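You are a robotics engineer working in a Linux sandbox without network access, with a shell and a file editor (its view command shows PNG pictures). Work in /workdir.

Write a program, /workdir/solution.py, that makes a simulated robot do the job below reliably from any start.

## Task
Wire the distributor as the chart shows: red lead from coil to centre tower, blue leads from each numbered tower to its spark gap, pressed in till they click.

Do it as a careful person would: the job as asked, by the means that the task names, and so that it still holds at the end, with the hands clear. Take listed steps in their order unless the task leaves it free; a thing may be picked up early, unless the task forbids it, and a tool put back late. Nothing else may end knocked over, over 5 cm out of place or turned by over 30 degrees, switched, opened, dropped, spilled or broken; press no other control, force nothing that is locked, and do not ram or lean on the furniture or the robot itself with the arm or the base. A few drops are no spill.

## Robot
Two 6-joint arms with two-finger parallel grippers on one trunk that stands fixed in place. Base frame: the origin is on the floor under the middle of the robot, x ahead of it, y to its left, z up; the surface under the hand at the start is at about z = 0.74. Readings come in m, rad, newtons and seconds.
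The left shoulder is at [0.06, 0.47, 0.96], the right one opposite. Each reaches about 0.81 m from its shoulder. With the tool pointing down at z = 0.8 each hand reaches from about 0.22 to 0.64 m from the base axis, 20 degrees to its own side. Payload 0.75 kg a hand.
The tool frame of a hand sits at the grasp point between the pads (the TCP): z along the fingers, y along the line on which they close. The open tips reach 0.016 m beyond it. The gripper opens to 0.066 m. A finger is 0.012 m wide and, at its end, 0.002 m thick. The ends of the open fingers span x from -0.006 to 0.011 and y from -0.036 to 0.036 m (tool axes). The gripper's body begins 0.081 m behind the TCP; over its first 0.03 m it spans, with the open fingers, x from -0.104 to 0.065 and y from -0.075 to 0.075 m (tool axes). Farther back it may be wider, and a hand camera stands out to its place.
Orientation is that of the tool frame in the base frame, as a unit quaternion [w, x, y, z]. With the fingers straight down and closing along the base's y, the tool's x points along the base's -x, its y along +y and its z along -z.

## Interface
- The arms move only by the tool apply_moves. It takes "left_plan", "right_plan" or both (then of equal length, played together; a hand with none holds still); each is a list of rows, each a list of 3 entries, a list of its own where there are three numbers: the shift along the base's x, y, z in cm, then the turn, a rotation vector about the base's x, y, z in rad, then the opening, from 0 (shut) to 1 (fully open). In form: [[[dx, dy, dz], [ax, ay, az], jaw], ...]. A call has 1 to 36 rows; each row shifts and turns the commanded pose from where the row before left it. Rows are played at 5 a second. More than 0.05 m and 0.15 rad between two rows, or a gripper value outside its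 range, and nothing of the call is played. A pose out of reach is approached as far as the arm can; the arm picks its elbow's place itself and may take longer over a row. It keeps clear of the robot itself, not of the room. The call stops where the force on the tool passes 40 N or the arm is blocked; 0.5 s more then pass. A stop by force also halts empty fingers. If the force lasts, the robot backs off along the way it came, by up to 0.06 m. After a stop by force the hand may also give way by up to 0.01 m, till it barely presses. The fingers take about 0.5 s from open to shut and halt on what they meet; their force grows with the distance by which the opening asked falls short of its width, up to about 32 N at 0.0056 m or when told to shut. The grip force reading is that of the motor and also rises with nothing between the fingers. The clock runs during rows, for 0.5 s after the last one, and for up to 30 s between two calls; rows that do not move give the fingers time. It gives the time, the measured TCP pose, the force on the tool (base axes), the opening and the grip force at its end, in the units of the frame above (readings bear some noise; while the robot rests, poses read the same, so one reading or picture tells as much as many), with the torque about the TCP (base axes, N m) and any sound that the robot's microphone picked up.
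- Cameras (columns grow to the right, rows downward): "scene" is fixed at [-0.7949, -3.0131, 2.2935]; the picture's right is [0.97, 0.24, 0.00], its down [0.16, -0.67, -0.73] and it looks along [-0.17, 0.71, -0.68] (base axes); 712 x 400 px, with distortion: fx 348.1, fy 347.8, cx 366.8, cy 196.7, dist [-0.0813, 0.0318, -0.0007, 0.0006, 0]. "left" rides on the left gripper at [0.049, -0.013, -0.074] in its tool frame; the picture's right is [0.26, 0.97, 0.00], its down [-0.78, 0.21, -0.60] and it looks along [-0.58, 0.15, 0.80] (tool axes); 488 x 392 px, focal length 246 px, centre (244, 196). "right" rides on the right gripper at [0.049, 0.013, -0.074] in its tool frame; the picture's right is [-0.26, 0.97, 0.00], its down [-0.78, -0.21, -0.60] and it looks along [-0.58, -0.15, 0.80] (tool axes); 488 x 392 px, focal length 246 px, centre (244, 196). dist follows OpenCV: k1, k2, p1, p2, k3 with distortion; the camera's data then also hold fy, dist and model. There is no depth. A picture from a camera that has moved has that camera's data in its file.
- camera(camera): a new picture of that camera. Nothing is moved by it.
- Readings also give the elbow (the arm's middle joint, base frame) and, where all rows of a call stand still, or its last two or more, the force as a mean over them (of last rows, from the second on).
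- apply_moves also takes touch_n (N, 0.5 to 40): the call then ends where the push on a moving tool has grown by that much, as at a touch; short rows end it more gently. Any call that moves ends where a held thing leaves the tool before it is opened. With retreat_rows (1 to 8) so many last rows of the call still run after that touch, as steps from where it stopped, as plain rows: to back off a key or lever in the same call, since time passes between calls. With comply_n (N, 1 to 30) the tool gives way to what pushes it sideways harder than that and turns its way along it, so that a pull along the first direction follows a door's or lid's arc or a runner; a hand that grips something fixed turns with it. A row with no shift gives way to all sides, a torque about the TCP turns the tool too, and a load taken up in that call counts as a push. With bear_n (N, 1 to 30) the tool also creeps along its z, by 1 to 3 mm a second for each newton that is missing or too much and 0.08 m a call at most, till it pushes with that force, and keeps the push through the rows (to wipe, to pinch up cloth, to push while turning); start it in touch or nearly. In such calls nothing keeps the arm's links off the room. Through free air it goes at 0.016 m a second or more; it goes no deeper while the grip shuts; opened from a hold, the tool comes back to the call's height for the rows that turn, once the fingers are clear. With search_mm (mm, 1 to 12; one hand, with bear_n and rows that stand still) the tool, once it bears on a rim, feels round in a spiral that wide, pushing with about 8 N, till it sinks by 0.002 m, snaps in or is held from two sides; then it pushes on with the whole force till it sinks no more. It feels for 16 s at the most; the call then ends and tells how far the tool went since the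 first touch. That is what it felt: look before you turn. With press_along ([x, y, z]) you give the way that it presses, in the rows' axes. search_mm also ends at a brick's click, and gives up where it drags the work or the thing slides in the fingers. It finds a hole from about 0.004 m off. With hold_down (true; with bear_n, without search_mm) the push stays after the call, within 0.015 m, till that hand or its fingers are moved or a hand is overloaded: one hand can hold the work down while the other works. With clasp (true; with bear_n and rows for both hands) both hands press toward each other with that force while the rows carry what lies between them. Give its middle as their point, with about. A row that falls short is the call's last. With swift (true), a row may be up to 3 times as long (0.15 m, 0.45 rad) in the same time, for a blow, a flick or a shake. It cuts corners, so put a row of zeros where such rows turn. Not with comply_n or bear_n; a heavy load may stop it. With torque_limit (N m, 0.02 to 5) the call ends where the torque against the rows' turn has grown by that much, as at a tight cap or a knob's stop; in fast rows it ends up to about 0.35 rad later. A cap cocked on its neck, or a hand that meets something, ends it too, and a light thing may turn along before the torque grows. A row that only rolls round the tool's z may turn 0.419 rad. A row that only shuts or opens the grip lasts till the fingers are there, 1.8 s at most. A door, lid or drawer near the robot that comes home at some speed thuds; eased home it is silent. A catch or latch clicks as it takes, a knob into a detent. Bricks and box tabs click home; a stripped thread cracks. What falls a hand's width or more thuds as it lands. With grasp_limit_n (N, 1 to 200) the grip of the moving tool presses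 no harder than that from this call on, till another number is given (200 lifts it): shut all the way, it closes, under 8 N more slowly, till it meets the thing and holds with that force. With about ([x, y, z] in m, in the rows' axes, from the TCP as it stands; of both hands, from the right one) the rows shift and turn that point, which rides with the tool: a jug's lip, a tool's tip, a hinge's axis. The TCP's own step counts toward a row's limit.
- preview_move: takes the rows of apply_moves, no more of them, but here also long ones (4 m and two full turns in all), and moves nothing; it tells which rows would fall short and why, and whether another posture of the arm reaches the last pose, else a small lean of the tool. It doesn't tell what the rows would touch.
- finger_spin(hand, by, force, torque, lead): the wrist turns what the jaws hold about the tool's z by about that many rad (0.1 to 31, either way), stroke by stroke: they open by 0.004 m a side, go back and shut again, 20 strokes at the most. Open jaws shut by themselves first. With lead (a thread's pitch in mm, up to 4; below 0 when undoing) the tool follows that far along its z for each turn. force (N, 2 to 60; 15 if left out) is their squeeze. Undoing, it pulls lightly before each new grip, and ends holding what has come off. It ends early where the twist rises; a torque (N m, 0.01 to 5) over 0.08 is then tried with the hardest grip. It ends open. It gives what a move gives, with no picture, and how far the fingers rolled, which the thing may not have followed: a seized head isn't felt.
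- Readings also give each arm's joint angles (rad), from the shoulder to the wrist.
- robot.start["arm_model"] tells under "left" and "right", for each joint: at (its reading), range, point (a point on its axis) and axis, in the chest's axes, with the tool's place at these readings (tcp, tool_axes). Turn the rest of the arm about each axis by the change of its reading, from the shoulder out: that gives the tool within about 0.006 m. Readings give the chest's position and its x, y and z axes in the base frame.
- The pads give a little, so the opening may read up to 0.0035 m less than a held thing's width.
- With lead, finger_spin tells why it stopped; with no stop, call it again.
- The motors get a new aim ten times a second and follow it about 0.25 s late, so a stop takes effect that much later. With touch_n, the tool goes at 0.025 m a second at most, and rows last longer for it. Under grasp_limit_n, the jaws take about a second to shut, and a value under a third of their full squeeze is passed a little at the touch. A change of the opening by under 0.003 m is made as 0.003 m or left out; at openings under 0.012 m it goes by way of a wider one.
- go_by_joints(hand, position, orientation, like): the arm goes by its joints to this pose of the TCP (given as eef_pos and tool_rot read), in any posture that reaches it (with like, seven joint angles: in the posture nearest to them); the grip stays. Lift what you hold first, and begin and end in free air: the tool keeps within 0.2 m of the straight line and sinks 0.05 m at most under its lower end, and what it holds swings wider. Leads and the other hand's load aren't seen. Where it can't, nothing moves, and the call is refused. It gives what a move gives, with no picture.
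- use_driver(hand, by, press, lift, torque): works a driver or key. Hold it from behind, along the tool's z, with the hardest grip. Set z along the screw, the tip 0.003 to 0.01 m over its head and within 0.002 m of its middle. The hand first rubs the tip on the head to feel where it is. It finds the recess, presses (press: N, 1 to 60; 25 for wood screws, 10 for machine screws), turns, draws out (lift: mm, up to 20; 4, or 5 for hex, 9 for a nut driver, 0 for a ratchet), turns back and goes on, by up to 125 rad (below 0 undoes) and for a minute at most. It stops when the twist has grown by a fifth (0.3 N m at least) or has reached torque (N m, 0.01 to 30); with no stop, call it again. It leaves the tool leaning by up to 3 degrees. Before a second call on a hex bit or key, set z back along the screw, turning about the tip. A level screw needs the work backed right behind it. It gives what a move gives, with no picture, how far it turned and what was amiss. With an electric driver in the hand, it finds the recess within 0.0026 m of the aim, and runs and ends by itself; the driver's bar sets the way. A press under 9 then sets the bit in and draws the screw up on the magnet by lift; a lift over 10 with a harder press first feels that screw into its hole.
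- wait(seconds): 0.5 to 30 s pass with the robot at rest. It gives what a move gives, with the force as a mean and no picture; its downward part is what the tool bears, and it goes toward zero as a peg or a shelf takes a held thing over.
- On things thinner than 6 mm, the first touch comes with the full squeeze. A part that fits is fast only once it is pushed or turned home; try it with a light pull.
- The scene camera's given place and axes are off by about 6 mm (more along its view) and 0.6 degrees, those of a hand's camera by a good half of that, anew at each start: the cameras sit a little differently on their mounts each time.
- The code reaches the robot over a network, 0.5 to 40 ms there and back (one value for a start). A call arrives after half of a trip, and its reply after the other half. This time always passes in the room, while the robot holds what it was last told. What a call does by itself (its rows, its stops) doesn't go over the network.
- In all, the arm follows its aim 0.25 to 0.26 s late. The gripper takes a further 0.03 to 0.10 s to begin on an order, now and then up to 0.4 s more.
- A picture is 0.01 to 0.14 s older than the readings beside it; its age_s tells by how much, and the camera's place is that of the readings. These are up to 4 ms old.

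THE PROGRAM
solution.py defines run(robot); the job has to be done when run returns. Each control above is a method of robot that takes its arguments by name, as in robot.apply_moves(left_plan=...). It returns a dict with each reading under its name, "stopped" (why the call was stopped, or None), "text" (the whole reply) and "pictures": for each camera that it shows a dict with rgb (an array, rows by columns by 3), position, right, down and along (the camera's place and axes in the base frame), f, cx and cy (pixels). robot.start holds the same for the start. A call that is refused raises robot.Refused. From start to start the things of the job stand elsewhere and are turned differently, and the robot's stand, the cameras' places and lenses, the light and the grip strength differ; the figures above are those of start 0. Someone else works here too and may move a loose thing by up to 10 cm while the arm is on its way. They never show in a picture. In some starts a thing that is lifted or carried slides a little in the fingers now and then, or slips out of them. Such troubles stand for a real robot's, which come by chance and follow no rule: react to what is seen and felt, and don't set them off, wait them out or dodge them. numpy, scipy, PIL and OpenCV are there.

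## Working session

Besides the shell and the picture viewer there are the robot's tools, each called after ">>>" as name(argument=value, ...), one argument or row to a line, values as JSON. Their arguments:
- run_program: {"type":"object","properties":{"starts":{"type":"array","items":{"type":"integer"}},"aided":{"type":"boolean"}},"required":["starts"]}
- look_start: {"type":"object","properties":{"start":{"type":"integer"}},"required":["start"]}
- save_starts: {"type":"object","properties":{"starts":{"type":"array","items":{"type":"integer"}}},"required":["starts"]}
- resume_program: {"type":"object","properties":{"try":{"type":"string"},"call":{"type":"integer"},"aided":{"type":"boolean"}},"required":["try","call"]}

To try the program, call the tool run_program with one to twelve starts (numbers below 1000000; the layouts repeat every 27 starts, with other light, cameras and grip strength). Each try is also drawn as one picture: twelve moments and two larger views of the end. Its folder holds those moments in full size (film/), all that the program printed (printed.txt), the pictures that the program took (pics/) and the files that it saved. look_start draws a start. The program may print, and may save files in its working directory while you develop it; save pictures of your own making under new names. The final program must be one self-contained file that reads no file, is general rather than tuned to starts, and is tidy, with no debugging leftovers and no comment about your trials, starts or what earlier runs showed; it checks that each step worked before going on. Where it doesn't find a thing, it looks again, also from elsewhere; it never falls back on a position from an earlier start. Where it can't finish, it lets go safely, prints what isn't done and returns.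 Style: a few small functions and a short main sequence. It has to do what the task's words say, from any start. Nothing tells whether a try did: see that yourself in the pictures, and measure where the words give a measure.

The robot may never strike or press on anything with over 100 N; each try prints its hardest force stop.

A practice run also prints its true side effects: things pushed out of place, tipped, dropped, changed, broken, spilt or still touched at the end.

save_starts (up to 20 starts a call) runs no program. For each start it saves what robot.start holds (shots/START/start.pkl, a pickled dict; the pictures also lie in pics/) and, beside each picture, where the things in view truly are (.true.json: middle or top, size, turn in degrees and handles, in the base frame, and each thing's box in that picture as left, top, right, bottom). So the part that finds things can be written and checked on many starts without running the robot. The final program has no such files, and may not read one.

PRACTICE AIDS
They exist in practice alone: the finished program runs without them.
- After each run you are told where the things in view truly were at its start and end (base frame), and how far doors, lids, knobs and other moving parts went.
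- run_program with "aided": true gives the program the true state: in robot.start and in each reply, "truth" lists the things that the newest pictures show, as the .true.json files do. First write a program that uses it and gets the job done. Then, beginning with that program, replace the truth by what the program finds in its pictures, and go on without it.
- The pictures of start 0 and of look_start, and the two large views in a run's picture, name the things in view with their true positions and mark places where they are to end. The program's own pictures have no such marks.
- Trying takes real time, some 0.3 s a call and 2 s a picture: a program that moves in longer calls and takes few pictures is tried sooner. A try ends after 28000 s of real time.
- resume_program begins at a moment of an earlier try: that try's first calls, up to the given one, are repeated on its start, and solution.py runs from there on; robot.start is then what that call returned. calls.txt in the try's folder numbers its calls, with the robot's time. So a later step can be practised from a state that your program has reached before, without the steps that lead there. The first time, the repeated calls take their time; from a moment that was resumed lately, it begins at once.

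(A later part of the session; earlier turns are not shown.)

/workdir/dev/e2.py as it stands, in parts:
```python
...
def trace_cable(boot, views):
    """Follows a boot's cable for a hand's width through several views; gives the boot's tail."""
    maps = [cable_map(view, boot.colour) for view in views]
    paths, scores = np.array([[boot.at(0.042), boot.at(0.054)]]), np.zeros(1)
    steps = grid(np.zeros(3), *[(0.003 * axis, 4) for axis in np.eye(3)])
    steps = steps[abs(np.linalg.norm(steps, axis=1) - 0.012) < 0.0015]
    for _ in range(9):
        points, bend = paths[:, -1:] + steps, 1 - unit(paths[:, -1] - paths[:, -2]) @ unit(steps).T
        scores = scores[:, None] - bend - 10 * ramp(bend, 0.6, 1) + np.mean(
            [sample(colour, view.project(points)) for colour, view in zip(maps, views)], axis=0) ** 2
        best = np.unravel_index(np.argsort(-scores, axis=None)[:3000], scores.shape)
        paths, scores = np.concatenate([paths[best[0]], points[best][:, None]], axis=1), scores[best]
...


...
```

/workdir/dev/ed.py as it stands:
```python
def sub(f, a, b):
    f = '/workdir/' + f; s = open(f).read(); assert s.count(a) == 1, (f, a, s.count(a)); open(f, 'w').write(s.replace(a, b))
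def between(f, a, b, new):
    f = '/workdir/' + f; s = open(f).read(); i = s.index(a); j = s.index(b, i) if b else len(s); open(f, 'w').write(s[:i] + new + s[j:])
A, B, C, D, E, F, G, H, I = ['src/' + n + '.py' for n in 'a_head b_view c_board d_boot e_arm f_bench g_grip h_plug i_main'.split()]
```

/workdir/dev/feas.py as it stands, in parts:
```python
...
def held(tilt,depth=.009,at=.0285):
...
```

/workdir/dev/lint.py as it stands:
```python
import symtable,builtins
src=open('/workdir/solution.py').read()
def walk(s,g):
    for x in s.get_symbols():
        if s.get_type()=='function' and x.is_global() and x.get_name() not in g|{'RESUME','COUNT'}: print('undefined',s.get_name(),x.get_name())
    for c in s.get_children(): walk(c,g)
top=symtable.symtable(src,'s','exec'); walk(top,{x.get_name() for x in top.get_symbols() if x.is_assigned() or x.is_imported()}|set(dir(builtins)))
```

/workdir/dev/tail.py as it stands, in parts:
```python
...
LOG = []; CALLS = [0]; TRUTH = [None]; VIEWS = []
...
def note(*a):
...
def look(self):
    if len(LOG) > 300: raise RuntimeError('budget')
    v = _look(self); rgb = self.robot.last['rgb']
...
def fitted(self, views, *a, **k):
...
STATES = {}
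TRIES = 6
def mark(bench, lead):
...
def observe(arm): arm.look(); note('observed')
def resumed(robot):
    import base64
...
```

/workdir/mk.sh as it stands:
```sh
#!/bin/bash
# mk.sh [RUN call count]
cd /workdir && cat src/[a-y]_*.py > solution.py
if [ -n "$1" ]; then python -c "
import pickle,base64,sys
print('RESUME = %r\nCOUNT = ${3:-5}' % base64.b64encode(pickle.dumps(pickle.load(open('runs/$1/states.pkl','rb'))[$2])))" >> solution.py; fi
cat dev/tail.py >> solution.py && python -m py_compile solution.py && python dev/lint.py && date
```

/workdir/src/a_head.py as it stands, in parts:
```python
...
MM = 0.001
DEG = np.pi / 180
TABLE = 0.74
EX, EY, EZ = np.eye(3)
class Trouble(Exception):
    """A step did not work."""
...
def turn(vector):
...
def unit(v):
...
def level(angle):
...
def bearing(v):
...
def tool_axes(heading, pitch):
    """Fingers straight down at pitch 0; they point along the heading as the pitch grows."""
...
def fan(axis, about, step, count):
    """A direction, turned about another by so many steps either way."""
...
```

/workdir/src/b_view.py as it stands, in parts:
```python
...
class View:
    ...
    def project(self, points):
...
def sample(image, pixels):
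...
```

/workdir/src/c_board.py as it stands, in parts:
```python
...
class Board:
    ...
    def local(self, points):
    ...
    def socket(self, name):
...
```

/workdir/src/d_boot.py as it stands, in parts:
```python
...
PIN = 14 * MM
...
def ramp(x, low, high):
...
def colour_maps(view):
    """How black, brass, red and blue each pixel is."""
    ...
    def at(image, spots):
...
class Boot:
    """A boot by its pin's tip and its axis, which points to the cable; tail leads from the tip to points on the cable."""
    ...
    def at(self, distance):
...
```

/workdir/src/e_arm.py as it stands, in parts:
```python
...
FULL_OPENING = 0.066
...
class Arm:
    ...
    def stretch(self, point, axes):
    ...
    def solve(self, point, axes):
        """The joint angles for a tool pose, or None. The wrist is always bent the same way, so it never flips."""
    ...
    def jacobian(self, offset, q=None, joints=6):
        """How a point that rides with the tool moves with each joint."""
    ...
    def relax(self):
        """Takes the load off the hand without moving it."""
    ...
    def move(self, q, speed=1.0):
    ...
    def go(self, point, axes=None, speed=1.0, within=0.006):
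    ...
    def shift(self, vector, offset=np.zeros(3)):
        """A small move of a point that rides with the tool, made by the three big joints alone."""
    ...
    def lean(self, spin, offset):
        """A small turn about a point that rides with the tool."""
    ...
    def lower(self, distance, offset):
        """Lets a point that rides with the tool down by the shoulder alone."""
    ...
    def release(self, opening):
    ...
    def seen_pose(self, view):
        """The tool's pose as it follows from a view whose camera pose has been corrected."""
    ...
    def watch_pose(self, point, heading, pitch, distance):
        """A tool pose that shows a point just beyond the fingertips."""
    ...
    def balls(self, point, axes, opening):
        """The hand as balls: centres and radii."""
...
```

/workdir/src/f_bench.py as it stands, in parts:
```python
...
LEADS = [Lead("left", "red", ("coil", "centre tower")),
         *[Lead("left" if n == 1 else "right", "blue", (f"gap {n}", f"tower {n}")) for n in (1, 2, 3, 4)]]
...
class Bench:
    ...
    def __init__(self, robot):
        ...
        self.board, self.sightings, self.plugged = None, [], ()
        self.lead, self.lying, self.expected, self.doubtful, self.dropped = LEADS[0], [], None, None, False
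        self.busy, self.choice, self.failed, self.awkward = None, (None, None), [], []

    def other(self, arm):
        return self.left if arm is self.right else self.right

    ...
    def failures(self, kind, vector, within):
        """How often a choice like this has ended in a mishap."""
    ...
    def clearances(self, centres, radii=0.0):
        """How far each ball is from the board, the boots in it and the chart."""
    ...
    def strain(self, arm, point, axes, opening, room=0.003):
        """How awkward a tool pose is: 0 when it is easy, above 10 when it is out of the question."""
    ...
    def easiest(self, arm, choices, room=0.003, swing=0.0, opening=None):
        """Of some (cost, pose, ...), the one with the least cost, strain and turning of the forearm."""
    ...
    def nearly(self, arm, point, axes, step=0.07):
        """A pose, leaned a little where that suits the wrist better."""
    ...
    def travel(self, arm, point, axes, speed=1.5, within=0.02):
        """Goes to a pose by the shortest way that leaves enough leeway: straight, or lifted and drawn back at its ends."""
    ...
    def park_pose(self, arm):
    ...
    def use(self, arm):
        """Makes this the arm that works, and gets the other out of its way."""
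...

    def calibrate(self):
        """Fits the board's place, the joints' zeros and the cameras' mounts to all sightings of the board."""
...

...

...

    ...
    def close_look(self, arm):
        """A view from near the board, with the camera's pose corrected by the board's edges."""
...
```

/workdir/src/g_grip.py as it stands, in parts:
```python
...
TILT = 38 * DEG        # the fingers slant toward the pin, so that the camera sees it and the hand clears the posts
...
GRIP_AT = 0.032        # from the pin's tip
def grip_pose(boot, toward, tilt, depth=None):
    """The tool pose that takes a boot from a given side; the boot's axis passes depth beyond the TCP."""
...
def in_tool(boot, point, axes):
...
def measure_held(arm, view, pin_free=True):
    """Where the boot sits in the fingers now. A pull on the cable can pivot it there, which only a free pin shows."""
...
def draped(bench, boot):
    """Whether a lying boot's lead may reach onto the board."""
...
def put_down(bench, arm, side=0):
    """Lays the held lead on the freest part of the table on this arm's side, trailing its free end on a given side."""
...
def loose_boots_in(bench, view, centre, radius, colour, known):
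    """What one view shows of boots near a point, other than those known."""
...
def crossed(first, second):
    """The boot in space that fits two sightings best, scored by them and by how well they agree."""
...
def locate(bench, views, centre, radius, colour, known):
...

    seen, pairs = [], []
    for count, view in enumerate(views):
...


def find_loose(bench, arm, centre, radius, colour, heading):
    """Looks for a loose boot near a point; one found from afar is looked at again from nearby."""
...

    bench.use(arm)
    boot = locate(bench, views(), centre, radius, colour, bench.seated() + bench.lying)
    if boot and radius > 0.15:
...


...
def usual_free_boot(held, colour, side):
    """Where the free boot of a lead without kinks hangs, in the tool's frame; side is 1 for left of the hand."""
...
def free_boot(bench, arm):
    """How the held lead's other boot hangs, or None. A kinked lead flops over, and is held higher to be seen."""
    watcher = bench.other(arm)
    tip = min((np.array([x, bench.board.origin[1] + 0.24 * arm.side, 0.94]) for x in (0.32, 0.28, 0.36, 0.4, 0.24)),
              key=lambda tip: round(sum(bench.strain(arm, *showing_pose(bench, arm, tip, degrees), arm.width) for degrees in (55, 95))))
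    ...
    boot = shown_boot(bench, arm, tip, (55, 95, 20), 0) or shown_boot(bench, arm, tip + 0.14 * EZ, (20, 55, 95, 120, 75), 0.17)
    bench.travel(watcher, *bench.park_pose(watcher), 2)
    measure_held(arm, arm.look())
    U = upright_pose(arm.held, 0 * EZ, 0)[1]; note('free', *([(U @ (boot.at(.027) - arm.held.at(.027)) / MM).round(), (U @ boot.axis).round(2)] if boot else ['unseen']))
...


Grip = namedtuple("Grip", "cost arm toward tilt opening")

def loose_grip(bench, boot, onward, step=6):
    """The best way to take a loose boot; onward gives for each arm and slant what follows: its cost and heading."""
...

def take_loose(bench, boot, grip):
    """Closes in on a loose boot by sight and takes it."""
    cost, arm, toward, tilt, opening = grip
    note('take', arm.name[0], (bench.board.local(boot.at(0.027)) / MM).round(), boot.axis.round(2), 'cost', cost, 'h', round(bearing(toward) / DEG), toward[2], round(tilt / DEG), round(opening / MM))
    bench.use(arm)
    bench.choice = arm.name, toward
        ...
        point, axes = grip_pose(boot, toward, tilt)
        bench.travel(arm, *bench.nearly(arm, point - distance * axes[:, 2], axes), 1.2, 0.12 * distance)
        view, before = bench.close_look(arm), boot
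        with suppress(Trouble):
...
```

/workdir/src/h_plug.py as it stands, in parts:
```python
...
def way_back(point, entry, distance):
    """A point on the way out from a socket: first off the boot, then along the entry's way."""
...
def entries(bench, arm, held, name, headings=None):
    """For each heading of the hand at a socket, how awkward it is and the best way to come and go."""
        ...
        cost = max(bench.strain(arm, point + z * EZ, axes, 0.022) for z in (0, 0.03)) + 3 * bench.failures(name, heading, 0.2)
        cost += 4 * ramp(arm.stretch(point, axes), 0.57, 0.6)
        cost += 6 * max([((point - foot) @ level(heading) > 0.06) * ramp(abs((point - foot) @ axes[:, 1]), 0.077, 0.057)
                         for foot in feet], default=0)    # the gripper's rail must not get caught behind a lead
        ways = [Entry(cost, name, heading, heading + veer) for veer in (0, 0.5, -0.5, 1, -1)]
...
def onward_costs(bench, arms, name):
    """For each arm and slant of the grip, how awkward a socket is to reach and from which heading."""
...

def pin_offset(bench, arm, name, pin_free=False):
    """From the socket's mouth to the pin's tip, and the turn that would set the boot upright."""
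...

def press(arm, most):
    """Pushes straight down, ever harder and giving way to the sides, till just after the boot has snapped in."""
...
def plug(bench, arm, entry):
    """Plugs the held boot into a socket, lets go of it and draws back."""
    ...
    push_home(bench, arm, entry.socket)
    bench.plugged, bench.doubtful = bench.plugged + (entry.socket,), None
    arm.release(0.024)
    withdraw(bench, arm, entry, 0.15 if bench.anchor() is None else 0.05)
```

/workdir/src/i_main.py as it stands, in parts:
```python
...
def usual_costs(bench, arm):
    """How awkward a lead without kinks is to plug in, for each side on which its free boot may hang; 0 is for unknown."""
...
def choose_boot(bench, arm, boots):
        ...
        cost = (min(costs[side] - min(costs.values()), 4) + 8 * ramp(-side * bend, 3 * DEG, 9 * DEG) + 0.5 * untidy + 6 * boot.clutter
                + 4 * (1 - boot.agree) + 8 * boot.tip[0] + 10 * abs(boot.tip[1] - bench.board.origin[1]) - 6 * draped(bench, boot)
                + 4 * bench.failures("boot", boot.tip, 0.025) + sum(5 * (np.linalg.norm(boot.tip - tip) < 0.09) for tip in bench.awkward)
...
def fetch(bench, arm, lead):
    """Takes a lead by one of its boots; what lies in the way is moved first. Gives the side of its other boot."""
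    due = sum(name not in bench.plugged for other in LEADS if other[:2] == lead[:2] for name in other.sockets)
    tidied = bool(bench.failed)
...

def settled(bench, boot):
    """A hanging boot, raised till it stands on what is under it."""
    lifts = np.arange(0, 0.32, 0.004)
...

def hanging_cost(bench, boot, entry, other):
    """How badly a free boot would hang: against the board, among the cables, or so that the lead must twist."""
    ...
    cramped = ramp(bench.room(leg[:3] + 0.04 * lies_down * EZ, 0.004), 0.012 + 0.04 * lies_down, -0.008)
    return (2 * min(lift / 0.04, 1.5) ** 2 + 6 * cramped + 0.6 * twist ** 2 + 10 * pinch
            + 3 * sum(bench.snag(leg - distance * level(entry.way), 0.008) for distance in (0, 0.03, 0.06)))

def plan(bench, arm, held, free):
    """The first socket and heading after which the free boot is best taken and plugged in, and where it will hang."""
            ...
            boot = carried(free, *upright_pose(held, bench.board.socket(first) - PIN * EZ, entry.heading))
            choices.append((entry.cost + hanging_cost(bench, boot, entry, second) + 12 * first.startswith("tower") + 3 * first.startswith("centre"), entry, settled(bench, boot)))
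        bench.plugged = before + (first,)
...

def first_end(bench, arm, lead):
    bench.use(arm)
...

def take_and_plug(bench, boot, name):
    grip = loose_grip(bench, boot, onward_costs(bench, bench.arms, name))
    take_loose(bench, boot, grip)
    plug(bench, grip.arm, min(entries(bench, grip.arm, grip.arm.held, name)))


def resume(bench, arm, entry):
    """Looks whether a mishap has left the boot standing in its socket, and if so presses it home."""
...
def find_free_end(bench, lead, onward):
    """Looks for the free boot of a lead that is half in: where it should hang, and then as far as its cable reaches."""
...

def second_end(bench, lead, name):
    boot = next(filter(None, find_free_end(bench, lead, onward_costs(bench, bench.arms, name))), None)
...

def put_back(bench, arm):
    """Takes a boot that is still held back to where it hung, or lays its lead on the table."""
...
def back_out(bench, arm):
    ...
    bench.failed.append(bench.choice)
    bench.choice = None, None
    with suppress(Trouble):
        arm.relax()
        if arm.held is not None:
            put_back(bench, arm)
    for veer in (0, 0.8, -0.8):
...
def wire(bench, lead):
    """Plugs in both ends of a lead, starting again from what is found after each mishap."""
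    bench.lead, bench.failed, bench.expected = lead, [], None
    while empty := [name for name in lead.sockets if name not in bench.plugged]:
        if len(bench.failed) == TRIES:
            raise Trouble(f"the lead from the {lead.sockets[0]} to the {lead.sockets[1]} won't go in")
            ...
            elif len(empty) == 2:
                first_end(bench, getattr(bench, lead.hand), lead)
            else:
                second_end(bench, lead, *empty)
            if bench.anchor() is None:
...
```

View /workdir/pics/a.png

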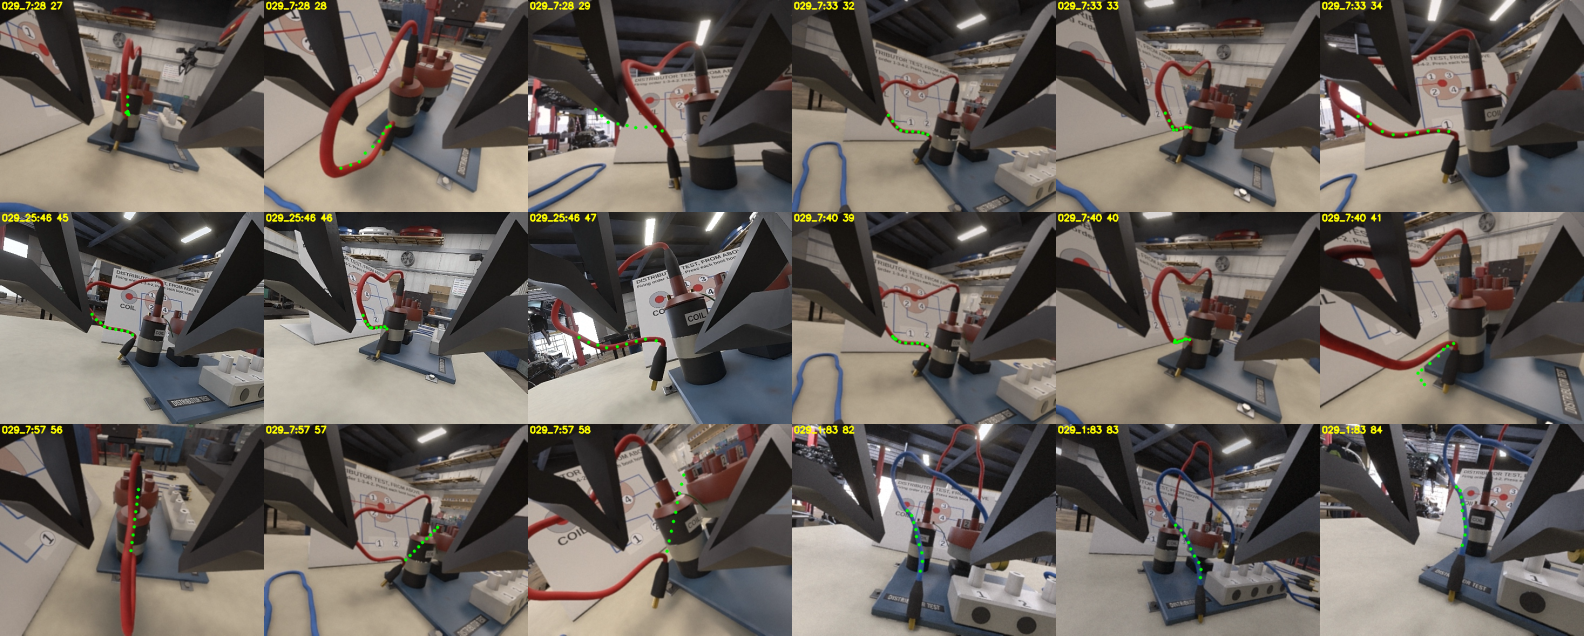

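```bash
cd /workdir/dev && cat > e3.py <<'EOF'
from ed import *
sub(D, "10 * ramp(bend, 0.6, 1)", "10 * ramp(bend, 0.8, 1.2)")
# --- locate traces the cable
between(G, '    seen, pairs = [], []', 'def find_loose', '''    taken, seen, pairs, boot = [], [], [], None
    for view in views:
        new = loose_boots_in(bench, view, centre, radius, colour, known)
        pairs += [crossed(a, b) for a in seen for b in new if unit(a.tip - a.eye) @ unit(b.tip - b.eye) < 0.97]
        taken, seen = taken + [view], seen + new
        note('seen', [(round(b.score, 2), round(b.agree, 2)) for b in new], 'pairs', sorted([round(b.score, 2) for b in pairs])[::-1][:3])
        if boot := best(pairs, max(2.6 - 0.2 * len(taken), 1.6)):
            boot.tail = trace_cable(boot, taken)
            break
    return boot or best(seen, 1.2)


''')
between(G, 'def loose_grip', 'def take_loose', '''def approach_cost(bench, arm, boot, point, axes, opening):
    """How awkward a pose is on the way to a loose boot; a hand that touches the cable pushes the boot away."""
    centres, radii = arm.balls(point, axes, opening)
    gap = (cdist(boot.tip + boot.tail[1:], centres) - radii).min(initial=1)
    return bench.strain(arm, point, axes, opening, 0.009) + 5 * ramp(gap, 0.012, -0.008)


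def loose_grip(bench, boot, onward, step=6):
    """The best way to take a loose boot; onward gives for each arm and slant what follows: its cost and heading."""
    best = Grip(200, bench.left, EX, TILT, 0.028)
    for (arm, tilt), (later, heading) in sorted(onward.items(), key=lambda item: item[1]):
        for toward in fan(unit(np.cross(boot.axis, [0.6, 0.8, 0.001])), boot.axis, step * DEG, 180 // step):
            point, axes = grip_pose(boot, toward, tilt)
            for opening, extra in ((0.028, 0), (0.022, 1.5)):
                cost = later + extra + np.linalg.norm(toward - level(heading)) + 3 * bench.failures(arm.name, toward, 0.3)
                cost += 200 * (axes[2, 2] > 0.1)
                for back, share, most in ((0, 1, 100), (0.028, 0.5, 20), (0.06, 0.3, 20)):
                    if cost < best.cost:
                        cost += share * min(most, approach_cost(bench, arm, boot, point - back * axes[:, 2], axes,
                                                                opening + 0.2 * max(back - 0.028, 0)))
                if cost < best.cost:
                    best = Grip(cost, arm, toward, tilt, opening)
    return best


''')
sub(G, '''    cost, arm, toward, tilt, opening = grip
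    note('take', arm.name[0], (bench.board.local(boot.at(0.027)) / MM).round(), boot.axis.round(2), 'cost', cost, 'h', round(bearing(toward) / DEG), toward[2], round(tilt / DEG), round(opening / MM))
''', '''    cost, arm, toward, tilt, opening = grip
    note('take', arm.name[0], (bench.board.local(boot.at(0.027)) / MM).round(), boot.axis.round(2), 'cost', cost, 'h', round(bearing(toward) / DEG), toward[2], round(tilt / DEG), round(opening / MM), (boot.tail[3::4] / MM).round().tolist())
''')
sub(G, '''        bench.travel(arm, *bench.nearly(arm, point - distance * axes[:, 2], axes), 1.2, 0.12 * distance)
''', '''        pose = bench.nearly(arm, point - distance * axes[:, 2], axes)
        if distance > 0.03 and arm.solve(*pose) is None:
            continue
        bench.travel(arm, *pose, 1.2, 0.12 * distance)
''')
# --- side view at the socket
between(H, 'def pin_offset', 'def press', '''def watch_socket(bench, arm, name):
    """Sets the other hand's camera to look at a socket across this hand's line of sight, where there is room for that."""
    watcher, top, choices = bench.other(arm), bench.board.socket(name), []
    (centres, radii), watcher.opening = arm.balls(*arm.pose(), arm.width), FULL_OPENING
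    for heading in bench.heading(watcher, np.arange(-10, 121, 6)):
        for pitch, distance in ((56, 0.22), (46, 0.22), (36, 0.22), (56, 0.28), (46, 0.28), (36, 0.28)):
            pose = watcher.watch_pose(top, heading, pitch * DEG, distance)
            sight = top + 0.004 * EZ - np.outer(np.arange(0.02, 0.2, 0.006), tool_axes(heading, (pitch + 17) * DEG)[:, 2])
            clear = min(bench.clearances(sight).min(), (cdist(sight, centres) - radii).min())
            apart = (cdist(watcher.balls(*pose, FULL_OPENING)[0], centres) - radii).min()
            choices.append((8 * (level(heading) @ level(bearing(arm.pose()[1][:, 2]))) ** 2 + 6 * ramp(clear, 0.008, 0)
                            + 10 * ramp(apart, 0.08, 0.04) + 15 * (distance - 0.22), pose))
    cost, pose = bench.easiest(watcher, choices, 0.02)
    note('watch', cost, bench.strain(watcher, *pose, FULL_OPENING, 0.02), round(bearing(pose[1][:, 2]) / DEG))
    if cost + bench.strain(watcher, *pose, FULL_OPENING, 0.02) < 8:
        bench.watcher = watcher
        with suppress(Trouble):
            bench.travel(watcher, *pose, 2)


def seen_across(boot, view, side):
    """Corrects a held boot's range, and its slant toward its own hand's camera, by a view from the side."""
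    sight, grip = level(bearing(boot.tip - view.eye)), boot.at(GRIP_AT)
    guesses = [Boot(boot.tip + a * sight, grip - boot.tip + (b - a) * sight, boot.colour)
               for a in np.arange(-9, 10, 3) * MM for b in (-1.5 * MM, 1.5 * MM)]
    return max((guess.fitted([view, side], lambda fit: (fit.at(GRIP_AT) - grip) / 0.003, (3, 2, 2)) for guess in guesses),
               key=lambda fit: fit.agree)


def pin_offset(bench, arm, name, pin_free=False):
    """From the socket's mouth to the pin's tip, and the turn that would set the boot upright."""
    view = bench.close_look(arm)
    boot = measure_held(arm, view, pin_free and not bench.watcher)
    if bench.watcher and (side := bench.close_look(bench.watcher)).agree > 60:
        note('  one', ((boot.tip - bench.board.socket(name)) / MM).round(1), (boot.axis[:2] / DEG).round(1), int(side.agree))
        boot = seen_across(boot, view, side)
        arm.held = in_tool(boot, *arm.seen_pose(view))
    if view.agree < 10:
        raise Trouble(f"the {name} can't be made out")
    offset = boot.tip - bench.board.socket(name)
    if offset[2] < -6 * MM and sample(colour_maps(view), view.project(boot.at(0.002))[None, None])[0, 0, 1] > 0.8:
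        offset[:2] = 0.012 * unit(view.eye - boot.tip)[:2]    # brass that shows below the mouth is before the post
    note('  off', (offset / MM).round(1), (boot.axis[:2] / DEG).round(1), int(view.agree), boot.agree)
    return offset, np.cross(boot.axis, EZ)


def hover(bench, arm, name):
    """Brings the pin just above the socket's mouth, with the boot upright; gives its height."""
    for attempt in range(9):
        if abs(arm.held.axis[2]) < np.sin(WATCH_BELOW * DEG) and not bench.watcher:
            watch_socket(bench, arm, name)
        offset, spin = pin_offset(bench, arm, name, True)
        swing = arm.jacobian(arm.held.tip)[:, 1]
        miss, upright = offset - 0.004 * swing / swing[2], np.linalg.norm(spin) < (1.5 + 0.5 * attempt) * DEG
        if attempt == 8 or upright and np.hypot(*miss[:2]) < (1 + 0.1 * attempt) * MM and abs(miss[2]) < 2.5 * MM:
            return offset[2]
        if offset[2] < 1 * MM:
            if attempt == 0:
                arm.relax()
            arm.shift((0.006 - offset[2]) * EZ, arm.held.tip)
        elif upright:
            arm.shift(-miss * (1 if attempt < 3 else 0.7), arm.held.tip)
        else:
            arm.lean(spin, arm.held.tip)


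def enter(bench, arm, name):
    """Sets the pin lightly on the socket and nudges it, by sight, till it has dropped into the hole.

    The hand's own camera judges range badly at a flat angle; then, and after a miss, the other hand's camera helps.
    """
    for _ in range(4):
        arm.lower(hover(bench, arm, name) + 0.007, arm.held.tip)
        note('lowered')
        for _ in range(4):
            offset, spin = pin_offset(bench, arm, name)
            aside = np.hypot(*offset[:2])
            if offset[2] < -1.4 * MM and aside < min(-offset[2] - 0.3 * MM, 3.5 * MM):
                return offset, spin
            if aside > 5 * MM or offset[2] < -5 * MM:
                break
            arm.shift(np.r_[-1.3 * offset[:2], -0.0015 - max(offset[2], 0)], arm.held.tip)
        if not bench.watcher:
            watch_socket(bench, arm, name)
    raise Trouble(f"the pin did not find the {name}")


''')
sub(H, '''    arm.release(0.024)
    withdraw''', '''    bench.dismiss_watcher()
    arm.release(0.024)
    withdraw''')
sub(H, "bench.plugged, bench.doubtful = bench.plugged + (entry.socket,), None", "bench.plugged, bench.doubtful, bench.last_entry = bench.plugged + (entry.socket,), None, entry")
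sub(F, '''    def calibrate(self):''', '''    def dismiss_watcher(self):
        watcher, self.watcher = self.watcher, None
        if watcher:
            self.travel(watcher, *self.park_pose(watcher), 2)

    def calibrate(self):''')
between(F, '        self.lead, self.lying, self.expected', '    def other', '''        self.busy = self.watcher = None
        self.lying, self.awkward, self.dropped = [], [], False
        self.begin(LEADS[0])

    def begin(self, lead):
        self.lead, self.choice, self.failed = lead, (None, None), []
        self.expected = self.doubtful = self.last_entry = None
        self.rejections, self.patience = 0, np.inf

''')
sub(G, '''    watcher = bench.other(arm)
    tip = min(''', '''    watcher = bench.watcher = bench.other(arm)
    tip = min(''')
sub(G, "    bench.travel(watcher, *bench.park_pose(watcher), 2)\n    measure_held", "    bench.dismiss_watcher()\n    measure_held")
open('/workdir/' + H, 'a').write('''def unplug(bench, arm, entry):
    """Pulls a lead's first end out again, and lifts the lead clear of the board."""
    boot = Boot(bench.board.socket(entry.socket) - PIN * EZ, EZ, bench.lead.colour)
    bench.plugged, bench.doubtful = tuple(name for name in bench.plugged if name != entry.socket), (arm, entry)
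    bench.patience = 20
    take_loose(bench, boot, loose_grip(bench, boot, {(arm, TILT): (0, entry.heading)}))
    point, axes = arm.pose()
    arm.move(arm.q + np.r_[np.linalg.solve(arm.jacobian(arm.held.tip)[:, :3], 0.05 * EZ), 0, 0, 0], 0.2)
    note('pulled', (arm.pose()[0] - point) / MM, arm.force, arm.width / MM)
    bench.failed += [(entry.socket, entry.heading + veer) for veer in (-0.15, 0.15)]
    measure_held(arm, arm.look())
    bench.doubtful = None
    arm.go(*bench.nearly(arm, way_back(point, entry, 0.03) + 0.1 * EZ, axes), 0.6, 0.02)


''')
# --- where the free boot comes to rest
between(I, 'def settled', 'def hanging_cost', '''def settled(bench, boot, entry):
    """Where a hanging boot ends when the other is carried into its socket: its pin stays where it first touches."""
    tips = np.array([*[boot.tip + lift * EZ for lift in np.arange(0, 0.038, 0.004)],
                     *[way_back(boot.tip + 0.034 * EZ, entry, distance) for distance in np.arange(0, 0.11, 0.005)],
                     *[way_back(boot.tip + lift * EZ, entry, 0.11) for lift in np.arange(0.034, 0.32, 0.004)]])
    blocked = np.flatnonzero((bench.clearances(tips[:-1]) <= 0) | (tips[:-1, 2] < TABLE))
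    tip = tips[blocked.max(initial=-1) + 1]
    spin = turn(np.cross(boot.axis, (boot.tip - tip) * [1, 1, 0]) / 0.22)
    return Boot(tip, spin @ boot.axis, boot.colour, boot.tail @ spin.T)


''')
sub(I, "settled(bench, boot)\n    leg", "settled(bench, boot, entry)\n    leg")
sub(I, "entry, settled(bench, boot)))", "entry, settled(bench, boot, entry)))")
sub(I, "0.6 * twist ** 2 + 10 * pinch\n", "0.6 * twist ** 2 + 10 * pinch + 6 * ramp(rest.at(0.03)[0], 0.3, 0.25)\n")
sub(I, "- 6 * draped(bench, boot)", "- 20 * draped(bench, boot)")
between(I, 'def first_end', 'def take_and_plug', '''def first_end(bench, arm, side):
    """Plugs in the held boot; a lead that hangs awkwardly is laid down again, to be taken otherwise or for a later gap."""
    free = free_boot(bench, arm) or usual_free_boot(arm.held, bench.lead.colour, side or arm.side)
    cost, entry, bench.expected = plan(bench, arm, arm.held, free)
    note('plan', entry.socket, round(entry.heading / DEG), 'cost', cost, (bench.board.local(bench.expected.at(0.027)) / MM).round(), bench.expected.axis.round(2))
    spare = bench.lead in LEADS[2:4]
    if bench.rejections <= spare and cost > 7 and cost > min(usual_costs(bench, arm).values()) + 6:
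        bench.rejections += 1
        put_down(bench, arm, np.sign(free.at(0.15)[1]))
        bench.awkward += [bench.choice[1]] * spare
        raise Trouble("the lead hangs awkwardly from this boot")
    bench.patience = max(cost, 6) + 8
    plug(bench, arm, entry)


''')
between(I, 'def take_and_plug', 'def resume', '''def take_and_plug(bench, boot, name):
    grip = loose_grip(bench, boot, onward_costs(bench, bench.arms, name))
    take_loose(bench, boot, grip)
    plug(bench, grip.arm, min(entries(bench, grip.arm, grip.arm.held, name)))


''')
between(I, 'def second_end', 'def put_back', '''def second_end(bench, arm, name):
    """Takes the free boot and plugs it in; where it is too hard to get at, the lead is begun anew."""
    onward = onward_costs(bench, bench.arms, name)
    boot = next(filter(None, find_free_end(bench, bench.lead, onward)), None)
    if boot and loose_grip(bench, boot, onward).cost < bench.patience:
        bench.expected, bench.patience = boot, bench.patience - 3
        take_and_plug(bench, boot, name)
    elif bench.last_entry:
        note('unplug', boot and (bench.board.local(boot.at(0.027)) / MM).round(), boot and loose_grip(bench, boot, onward).cost, bench.patience)
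        unplug(bench, arm, bench.last_entry)
        bench.rejections = 0
        first_end(bench, arm, 0)
    else:
        raise Trouble(f"the free boot for the {name} can't be found")


''')
sub(I, '''    bench.choice = None, None
    with suppress(Trouble):
''', '''    bench.choice = None, None
    with suppress(Trouble):
        bench.dismiss_watcher()
    with suppress(Trouble):
''')
sub(I, "    bench.lead, bench.failed, bench.expected = lead, [], None\n", "    bench.begin(lead)\n    arm = getattr(bench, lead.hand)\n")
sub(I, "len(bench.failed) == TRIES", "len(bench.failed) >= TRIES")
sub(I, "first_end(bench, getattr(bench, lead.hand), lead)", "first_end(bench, arm, fetch(bench, arm, lead))")
sub(I, "second_end(bench, lead, *empty)", "second_end(bench, arm, *empty)")
sub(I, "    due = sum(", "    bench.use(arm)\n    due = sum(")
sub('dev/tail.py', "TRIES = 6", "TRIES = 9; WATCH_BELOW = 34")
sub('dev/tail.py', "len(LOG) > 300", "len(LOG) > 380")
EOF
python e3.py && cd .. && tail -5 src/h_plug.py && ./mk.sh && cat dev/t_plan2.py
```

```text
    measure_held(arm, arm.look())
    bench.doubtful = None
    arm.go(*bench.nearly(arm, way_back(point, entry, 0.03) + 0.1 * EZ, axes), 0.6, 0.02)


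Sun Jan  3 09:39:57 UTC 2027
from lib import *
class R:
    start={f'{n}_{k}':v for n in('left','right') for k,v in (('width',.066),('joint angles',[0,0,0,1,0,1,0]),('contact_force',[0,0,0]),('wrist_torque',[0,0,0]))}
up=Boot(np.zeros(3),EZ)
def show(b,a,lead,free):
    c,e,B=plan(b,a,a.held,free); b.plugged+=(e.socket,); other=[n for n in lead.sockets if n!=e.socket][0]; on=onward_costs(b,b.arms,other); g=loose_grip(b,B,on); b.plugged=b.plugged[:-1]; o=on[g.arm,g.tilt]
    return f'{c:.0f} {e.socket[0]+e.socket[-1]} h{e.heading/DEG:.0f} e{e.cost:.0f} B{",".join(map(str,(b.board.local(B.at(.027))/MM).round().astype(int)))} {g.arm.name[0]}{bearing(g.toward)/DEG:.0f} t{g.tilt/DEG:.0f} {g.cost-o[0]:.0f} > {o[1]/DEG:.0f} {o[0]:.0f}'
if __name__=='__main__':
  for x,y in ((.38,-.07),(.38,.04),(.38,.14),(.43,-.01),(.43,.09),(.48,-.07),(.48,.04),(.48,.14)):
    b=Bench(R); b.board=Board(x,y,0); print('#',x,y)
    for i,lead in enumerate(LEADS):
        b.lead=lead; a=b.busy=getattr(b,lead.hand); a.held=usual_grip()
        if str(i) in sys.argv[1]: print(' | '.join(show(b,a,lead,usual_free_boot(a.held,lead.colour,side)) for side in (1,-1)))
        b.plugged+=lead.sockets
```

```bash
cd /workdir/dev && cat > e4.py <<'EOF'
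from ed import *
sub(H, '''    bench.dismiss_watcher()
    arm.release(0.024)
''', '''    arm.release(0.024)
    bench.dismiss_watcher()
''')
EOF
python e4.py && cd .. && ./mk.sh && cd dev && (python t_plan2.py 12 > /tmp/p12 & python t_plan2.py 34 > /tmp/p34; wait; cat /tmp/p12 /tmp/p34)
```

```text
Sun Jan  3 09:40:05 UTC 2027
# 0.38 -0.07
6 g1 h-35 e0 B-27,80,43 l-25 t30 0 > -35 4 | 18 g1 h10 e0 B-96,-42,58 l-31 t38 5 > -30 5
19 t2 h70 e2 B-35,59,74 l-43 t38 1 > -5 1 | 15 g2 h70 e0 B-43,-150,69 r118 t38 1 > 75 7
# 0.38 0.04
6 g1 h-40 e0 B-23,76,43 l-72 t30 1 > -30 4 | 19 g1 h10 e0 B-96,-42,58 l-31 t38 5 > -30 6
19 t2 h70 e3 B-35,59,74 l-31 t38 1 > 10 1 | 14 g2 h30 e0 B-93,-115,63 l8 t30 2 > -60 3
# 0.38 0.14
9 g1 h-30 e0 B-32,83,43 l-61 t38 0 > -60 7 | 20 g1 h10 e0 B-96,-42,58 l-31 t38 5 > -60 7
20 t2 h70 e2 B-35,59,74 l-97 t38 3 > 10 1 | 12 g2 h35 e0 B-93,-122,64 l1 t30 1 > -55 2
# 0.43 -0.01
6 g1 h-30 e0 B-32,83,43 l-13 t30 1 > -30 4 | 15 g1 h-40 e0 B-118,-9,52 l-43 t38 3 > -30 6
13 g2 h40 e1 B-118,12,52 l34 t38 3 > -65 5 | 12 g2 h30 e0 B-93,-115,63 l-12 t30 2 > -65 3
# 0.43 0.09
9 g1 h-35 e0 B-27,80,43 l-60 t30 1 > -30 6 | 17 g1 h-110 e1 B-123,50,27 l77 t30 4 > -30 6
11 g2 h40 e0 B-118,12,52 l34 t38 3 > -55 4 | 11 g2 h30 e0 B-93,-115,63 l1 t30 1 > -55 2
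# 0.48 -0.07
6 g1 h-35 e0 B-27,80,43 l-25 t30 0 > -30 4 | 11 g1 h-75 e0 B-125,12,27 l-37 t38 0 > -30 5
9 g2 h75 e0 B-125,-9,27 l-43 t38 0 > -65 5 | 14 g2 h55 e2 B-12,-61,43 r89 t38 2 > 75 7
# 0.48 0.04
9 g1 h-30 e0 B-32,83,43 l-61 t38 0 > -60 7 | 13 g1 h-70 e0 B-123,6,27 l-37 t38 1 > -60 7
9 g2 h70 e1 B-123,-3,27 l36 t38 2 > -60 4 | 11 g2 h30 e0 B-93,-115,63 l-5 t30 1 > -60 3
# 0.48 0.14
7 g1 h-55 e0 B-12,64,43 l-49 t30 0 > -45 5 | 13 g1 h-100 e1 B-126,39,27 l54 t30 2 > -45 5
8 g2 h75 e0 B-125,-9,27 l42 t38 2 > -55 3 | 11 g2 h30 e0 B-93,-115,63 l1 t30 1 > -55 2
# 0.38 -0.07
14 g3 h115 e0 B-97,-156,60 r112 t38 0 > 95 1 | 2 g3 h80 e0 B-1,-89,43 r89 t38 0 > 95 1
24 t4 h115 e3 B-33,-38,74 r114 t30 4 > 90 1 | 3 g4 h115 e0 B-6,-104,43 r102 t30 0 > 100 2
# 0.38 0.04
17 t3 h110 e1 B18,-58,117 r89 t38 1 > 90 0 | 2 g3 h80 e0 B-1,-89,43 r89 t38 0 > 95 1
18 g4 h40 e0 B-118,-94,52 r88 t30 8 > 100 2 | 3 g4 h115 e0 B-6,-104,43 r102 t30 0 > 100 2
# 0.38 0.14
19 g3 h40 e0 B-118,-41,52 r94 t30 8 > 85 1 | 3 g3 h85 e0 B-1,-84,43 r78 t38 0 > 75 1
16 g4 h105 e0 B-125,-147,27 r108 t38 4 > 95 2 | 3 g4 h115 e0 B-6,-104,43 r102 t30 0 > 100 2
# 0.43 -0.01
9 g3 h40 e1 B-118,-41,52 r40 t38 4 > 95 1 | 2 g3 h80 e0 B-1,-89,43 r89 t38 0 > 95 1
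8 g4 h80 e0 B-126,-120,27 r-79 t38 5 > 100 2 | 3 g4 h115 e0 B-6,-104,43 r102 t30 0 > 100 2
# 0.43 0.09
9 g3 h40 e0 B-118,-41,52 r40 t38 3 > 80 1 | 2 g3 h80 e0 B-1,-89,43 r84 t38 0 > 80 1
10 g4 h40 e1 B-118,-94,52 r40 t38 4 > 95 2 | 3 g4 h115 e0 B-6,-104,43 r102 t30 0 > 100 2
# 0.48 -0.07
6 g3 h70 e0 B-123,-56,27 r36 t38 2 > 95 1 | 2 g3 h80 e0 B-1,-89,43 r89 t38 0 > 95 1
6 g4 h75 e0 B-125,-115,27 r-43 t38 2 > 100 2 | 3 g4 h115 e0 B-6,-104,43 r102 t30 0 > 100 2
# 0.48 0.04
5 g3 h70 e0 B-123,-56,27 r36 t38 1 > 75 1 | 3 g3 h80 e0 B-1,-89,43 r78 t38 0 > 75 1
6 g4 h70 e0 B-123,-109,27 r36 t38 1 > 95 2 | 4 g4 h105 e0 B-3,-115,43 r96 t30 0 > 95 2
# 0.48 0.14
16 g3 h40 e1 B-118,-41,52 r16 t30 1 > 60 10 | 10 g3 h80 e0 B-1,-89,43 r89 t22 0 > 65 8
17 g4 h70 e1 B-123,-109,27 l36 t38 1 > -5 14 | 11 g4 h110 e0 B-4,-109,43 r90 t22 0 > 85 9
```

```bash
cd /workdir/dev && cat > e5.py <<'EOF'
from ed import *
between(I, 'def settled', 'def hanging_cost', '''def settled(bench, boot, entry):
    """Where a hanging boot ends when the other is carried into its socket: its pin slides little on what it meets."""
    def blocked(tips):
        return (bench.clearances(tips) <= 0) | (tips[:, 2] < TABLE)

    tips = np.array([*[boot.tip + lift * EZ for lift in np.arange(0, 0.038, 0.004)],
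                     *[way_back(boot.tip + 0.034 * EZ, entry, distance) for distance in np.arange(0, 0.11, 0.005)],
                     *[way_back(boot.tip + lift * EZ, entry, 0.11) for lift in np.arange(0.034, 0.32, 0.004)]])
    tip = tips[np.flatnonzero(blocked(tips[:-1])).max(initial=-1) + 1]
    for axis in bench.board.axes.T[:2]:
        slide = np.linspace(tip, tip + 0.5 * axis * ((boot.tip - tip) @ axis), 10)
        tip = tip if blocked(slide).any() else slide[-1]
    spin = turn(np.cross(boot.axis, (boot.tip - tip) * [1, 1, 0]) / 0.22)
    return Boot(tip, spin @ boot.axis, boot.colour, boot.tail @ spin.T)


''')
sub(H, "        cost += 4 * ramp(arm.stretch(point, axes), 0.57, 0.6)\n", '''        cost += 4 * ramp(arm.stretch(point, axes), 0.57, 0.6)
        cost += 5 * (name == "tower 2" and arm is bench.right)    # its fingers wedge against the centre boot
''')
sub('dev/tail.py', "WATCH_BELOW = 34", "WATCH_BELOW = 60")
sub('dev/tail.py', "len(LOG) > 380", "len(LOG) > 165")
EOF
python e5.py && cd .. && ./mk.sh && cd dev && python t_plan2.py 2 | paste - - | head -4
```

```text
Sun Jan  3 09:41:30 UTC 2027
# 0.38 -0.07	24 t2 h70 e7 B-35,59,74 l-43 t38 1 > -5 1 | 14 g2 h35 e0 B-93,-99,64 l-30 t30 2 > -40 4
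# 0.38 0.04	22 g2 h40 e0 B-111,18,52 l-116 t30 9 > -60 3 | 12 g2 h40 e0 B-91,-101,66 l2 t30 1 > -60 3
# 0.38 0.14	20 g2 h100 e0 B-116,-90,72 l75 t38 3 > -55 3 | 12 g2 h40 e0 B-91,-101,66 l2 t30 1 > -55 2
# 0.43 -0.01	19 g2 h40 e1 B-111,18,52 l-116 t30 9 > -65 3 | 11 g2 h35 e0 B-93,-99,64 l-11 t30 1 > -65 3
```

>>> run_program(
  starts=[7,24,17],
  aided=true,
)

```text
start 7: the program ran to its end; ended at 914 s after 492 calls; force stops 0; side effects: wj lead a is still touched; picture: runs/030_start7/film.png
truly, at the start (base frame, m): red ignition lead middle [0.325, 0.287, 0.747]; lead boot middle [0.26, 0.26, 0.748], turned -108.0 degrees; lead boot middle [0.285, 0.2, 0.748], turned -99.0 degrees; blue ignition lead middle [0.508, 0.418, 0.744]; lead boot middle [0.384, 0.431, 0.748], turned -86.0 degrees; lead boot middle [0.387, 0.388, 0.748], turned -86.0 degrees; blue ignition lead middle [0.409, -0.151, 0.744]; lead boot middle [0.29, -0.116, 0.748], turned -96.0 degrees; lead boot middle [0.285, -0.16, 0.748], turned -96.0 degrees; blue ignition lead middle [0.381, -0.254, 0.744]; lead boot middle [0.266, -0.207, 0.748], turned -102.0 degrees; lead boot middle [0.257, -0.25, 0.748], turned -102.0 degrees; blue ignition lead middle [0.401, -0.438, 0.744]; lead boot middle [0.305, -0.36, 0.748], turned -119.0 degrees; lead boot middle [0.284, -0.398, 0.748], turned -119.0 degrees
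truly, at the end (base frame, m): red ignition lead middle [0.49, 0.163, 0.942]; lead boot middle [0.479, 0.1, 0.901], turned -75.0 degrees; blue ignition lead middle [0.429, 0.091, 0.972]; lead boot middle [0.368, 0.115, 0.831], turned -154.0 degrees; blue ignition lead middle [0.409, -0.151, 0.744]; blue ignition lead middle [0.401, 0.063, 0.965]; lead boot middle [0.368, 0.062, 0.831], turned -50.0 degrees; blue ignition lead middle [0.44, -0.003, 0.923]; lead boot middle [0.369, 0.01, 0.847], turned -10.0 degrees; lead boot middle [0.426, -0.005, 0.779], turned -11.0 degrees; wiring chart middle [0.698, 0.183, 0.873], turned -92.0 degrees
RuntimeError('budget')

start 24: the program ran to its end; ended at 909 s after 519 calls; force stops 0; side effects: none; picture: runs/030_start24/film.png
truly, at the start (base frame, m): red ignition lead middle [0.31, 0.134, 0.745]; lead boot middle [0.203, 0.126, 0.748], turned -74.0 degrees; lead boot middle [0.214, 0.085, 0.749], turned -74.0 degrees; blue ignition lead middle [0.348, 0.22, 0.744]; lead boot middle [0.227, 0.245, 0.748], turned -91.0 degrees; lead boot middle [0.226, 0.201, 0.748], turned -91.0 degrees; blue ignition lead middle [0.366, -0.281, 0.744]; lead boot middle [0.245, -0.254, 0.748], turned -92.0 degrees; lead boot middle [0.243, -0.298, 0.748], turned -92.0 degrees; blue ignition lead middle [0.383, -0.417, 0.744]; lead boot middle [0.273, -0.359, 0.748], turned -108.0 degrees; lead boot middle [0.26, -0.401, 0.748], turned -108.0 degrees; blue ignition lead middle [0.389, -0.5, 0.744]; lead boot middle [0.27, -0.464, 0.748], turned -97.0 degrees; lead boot middle [0.265, -0.508, 0.748], turned -97.0 degrees; wiring chart middle [0.678, -0.135, 0.873], turned -100.0 degrees
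truly, at the end (base frame, m): red ignition lead middle [0.435, -0.002, 1.002]; lead boot middle [0.43, 0.055, 0.898], turned -161.0 degrees; lead boot middle [0.43, -0.05, 0.901], turned -161.0 degrees; blue ignition lead middle [0.371, -0.063, 0.968]; lead boot middle [0.454, -0.026, 0.895], turned -78.0 degrees; lead boot middle [0.318, -0.036, 0.831], turned -132.0 degrees; blue ignition lead middle [0.366, -0.281, 0.744]; lead boot middle [0.245, -0.254, 0.748], turned -92.0 degrees; lead boot middle [0.243, -0.298, 0.748], turned -92.0 degrees; blue ignition lead middle [0.353, -0.085, 0.963]; lead boot middle [0.318, -0.088, 0.831], turned -54.0 degrees; lead boot middle [0.405, -0.026, 0.895], turned -68.0 degrees; blue ignition lead middle [0.366, -0.108, 0.976]; lead boot middle [0.318, -0.141, 0.831], turned -10.0 degrees; lead boot middle [0.454, -0.074, 0.895], turned -3.0 degrees
RuntimeError('budget')

start 17: the program ran to its end; ended at 854 s after 510 calls; force stops 0; side effects: wj lead b is still touched; picture: runs/030_start17/film.png
truly, at the start (base frame, m): red ignition lead middle [0.35, 0.196, 0.744]; lead boot middle [0.245, 0.216, 0.748], turned -89.0 degrees; lead boot middle [0.244, 0.172, 0.748], turned -89.0 degrees; blue ignition lead middle [0.485, 0.312, 0.744]; lead boot middle [0.36, 0.314, 0.748], turned -81.0 degrees; lead boot middle [0.368, 0.27, 0.748], turned -81.0 degrees; blue ignition lead middle [0.409, -0.216, 0.744]; lead boot middle [0.282, -0.212, 0.748], turned -73.0 degrees; lead boot middle [0.296, -0.254, 0.748], turned -73.0 degrees; blue ignition lead middle [0.384, -0.336, 0.744]; lead boot middle [0.264, -0.306, 0.748], turned -94.0 degrees; lead boot middle [0.261, -0.35, 0.748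], turned -94.0 degrees; blue ignition lead middle [0.386, -0.488, 0.744]; lead boot middle [0.28, -0.425, 0.748], turned -111.0 degrees; lead boot middle [0.264, -0.466, 0.748], turned -111.0 degrees; wiring chart middle [0.704, 0.07, 0.873], turned -87.0 degrees
truly, at the end (base frame, m): red ignition lead middle [0.488, 0.049, 1.002]; lead boot middle [0.48, 0.104, 0.898], turned -149.0 degrees; lead boot middle [0.48, 0.0, 0.901], turned -140.0 degrees; blue ignition lead middle [0.423, -0.014, 0.969]; lead boot middle [0.503, 0.024, 0.895], turned -136.0 degrees; lead boot middle [0.368, 0.015, 0.831], turned -121.0 degrees; blue ignition lead middle [0.404, -0.037, 0.965]; lead boot middle [0.368, -0.038, 0.831], turned -93.0 degrees; lead boot middle [0.456, 0.024, 0.895], turned -113.0 degrees; blue ignition lead middle [0.409, -0.059, 0.985]; lead boot middle [0.368, -0.091, 0.831], turned -1.0 degrees; lead boot middle [0.502, -0.022, 0.921], turned 25.0 degrees; blue ignition lead middle [0.386, -0.488, 0.744]; wiring chart middle [0.704, 0.07, 0.873], turned -87.0 degrees
RuntimeError('budget')
```

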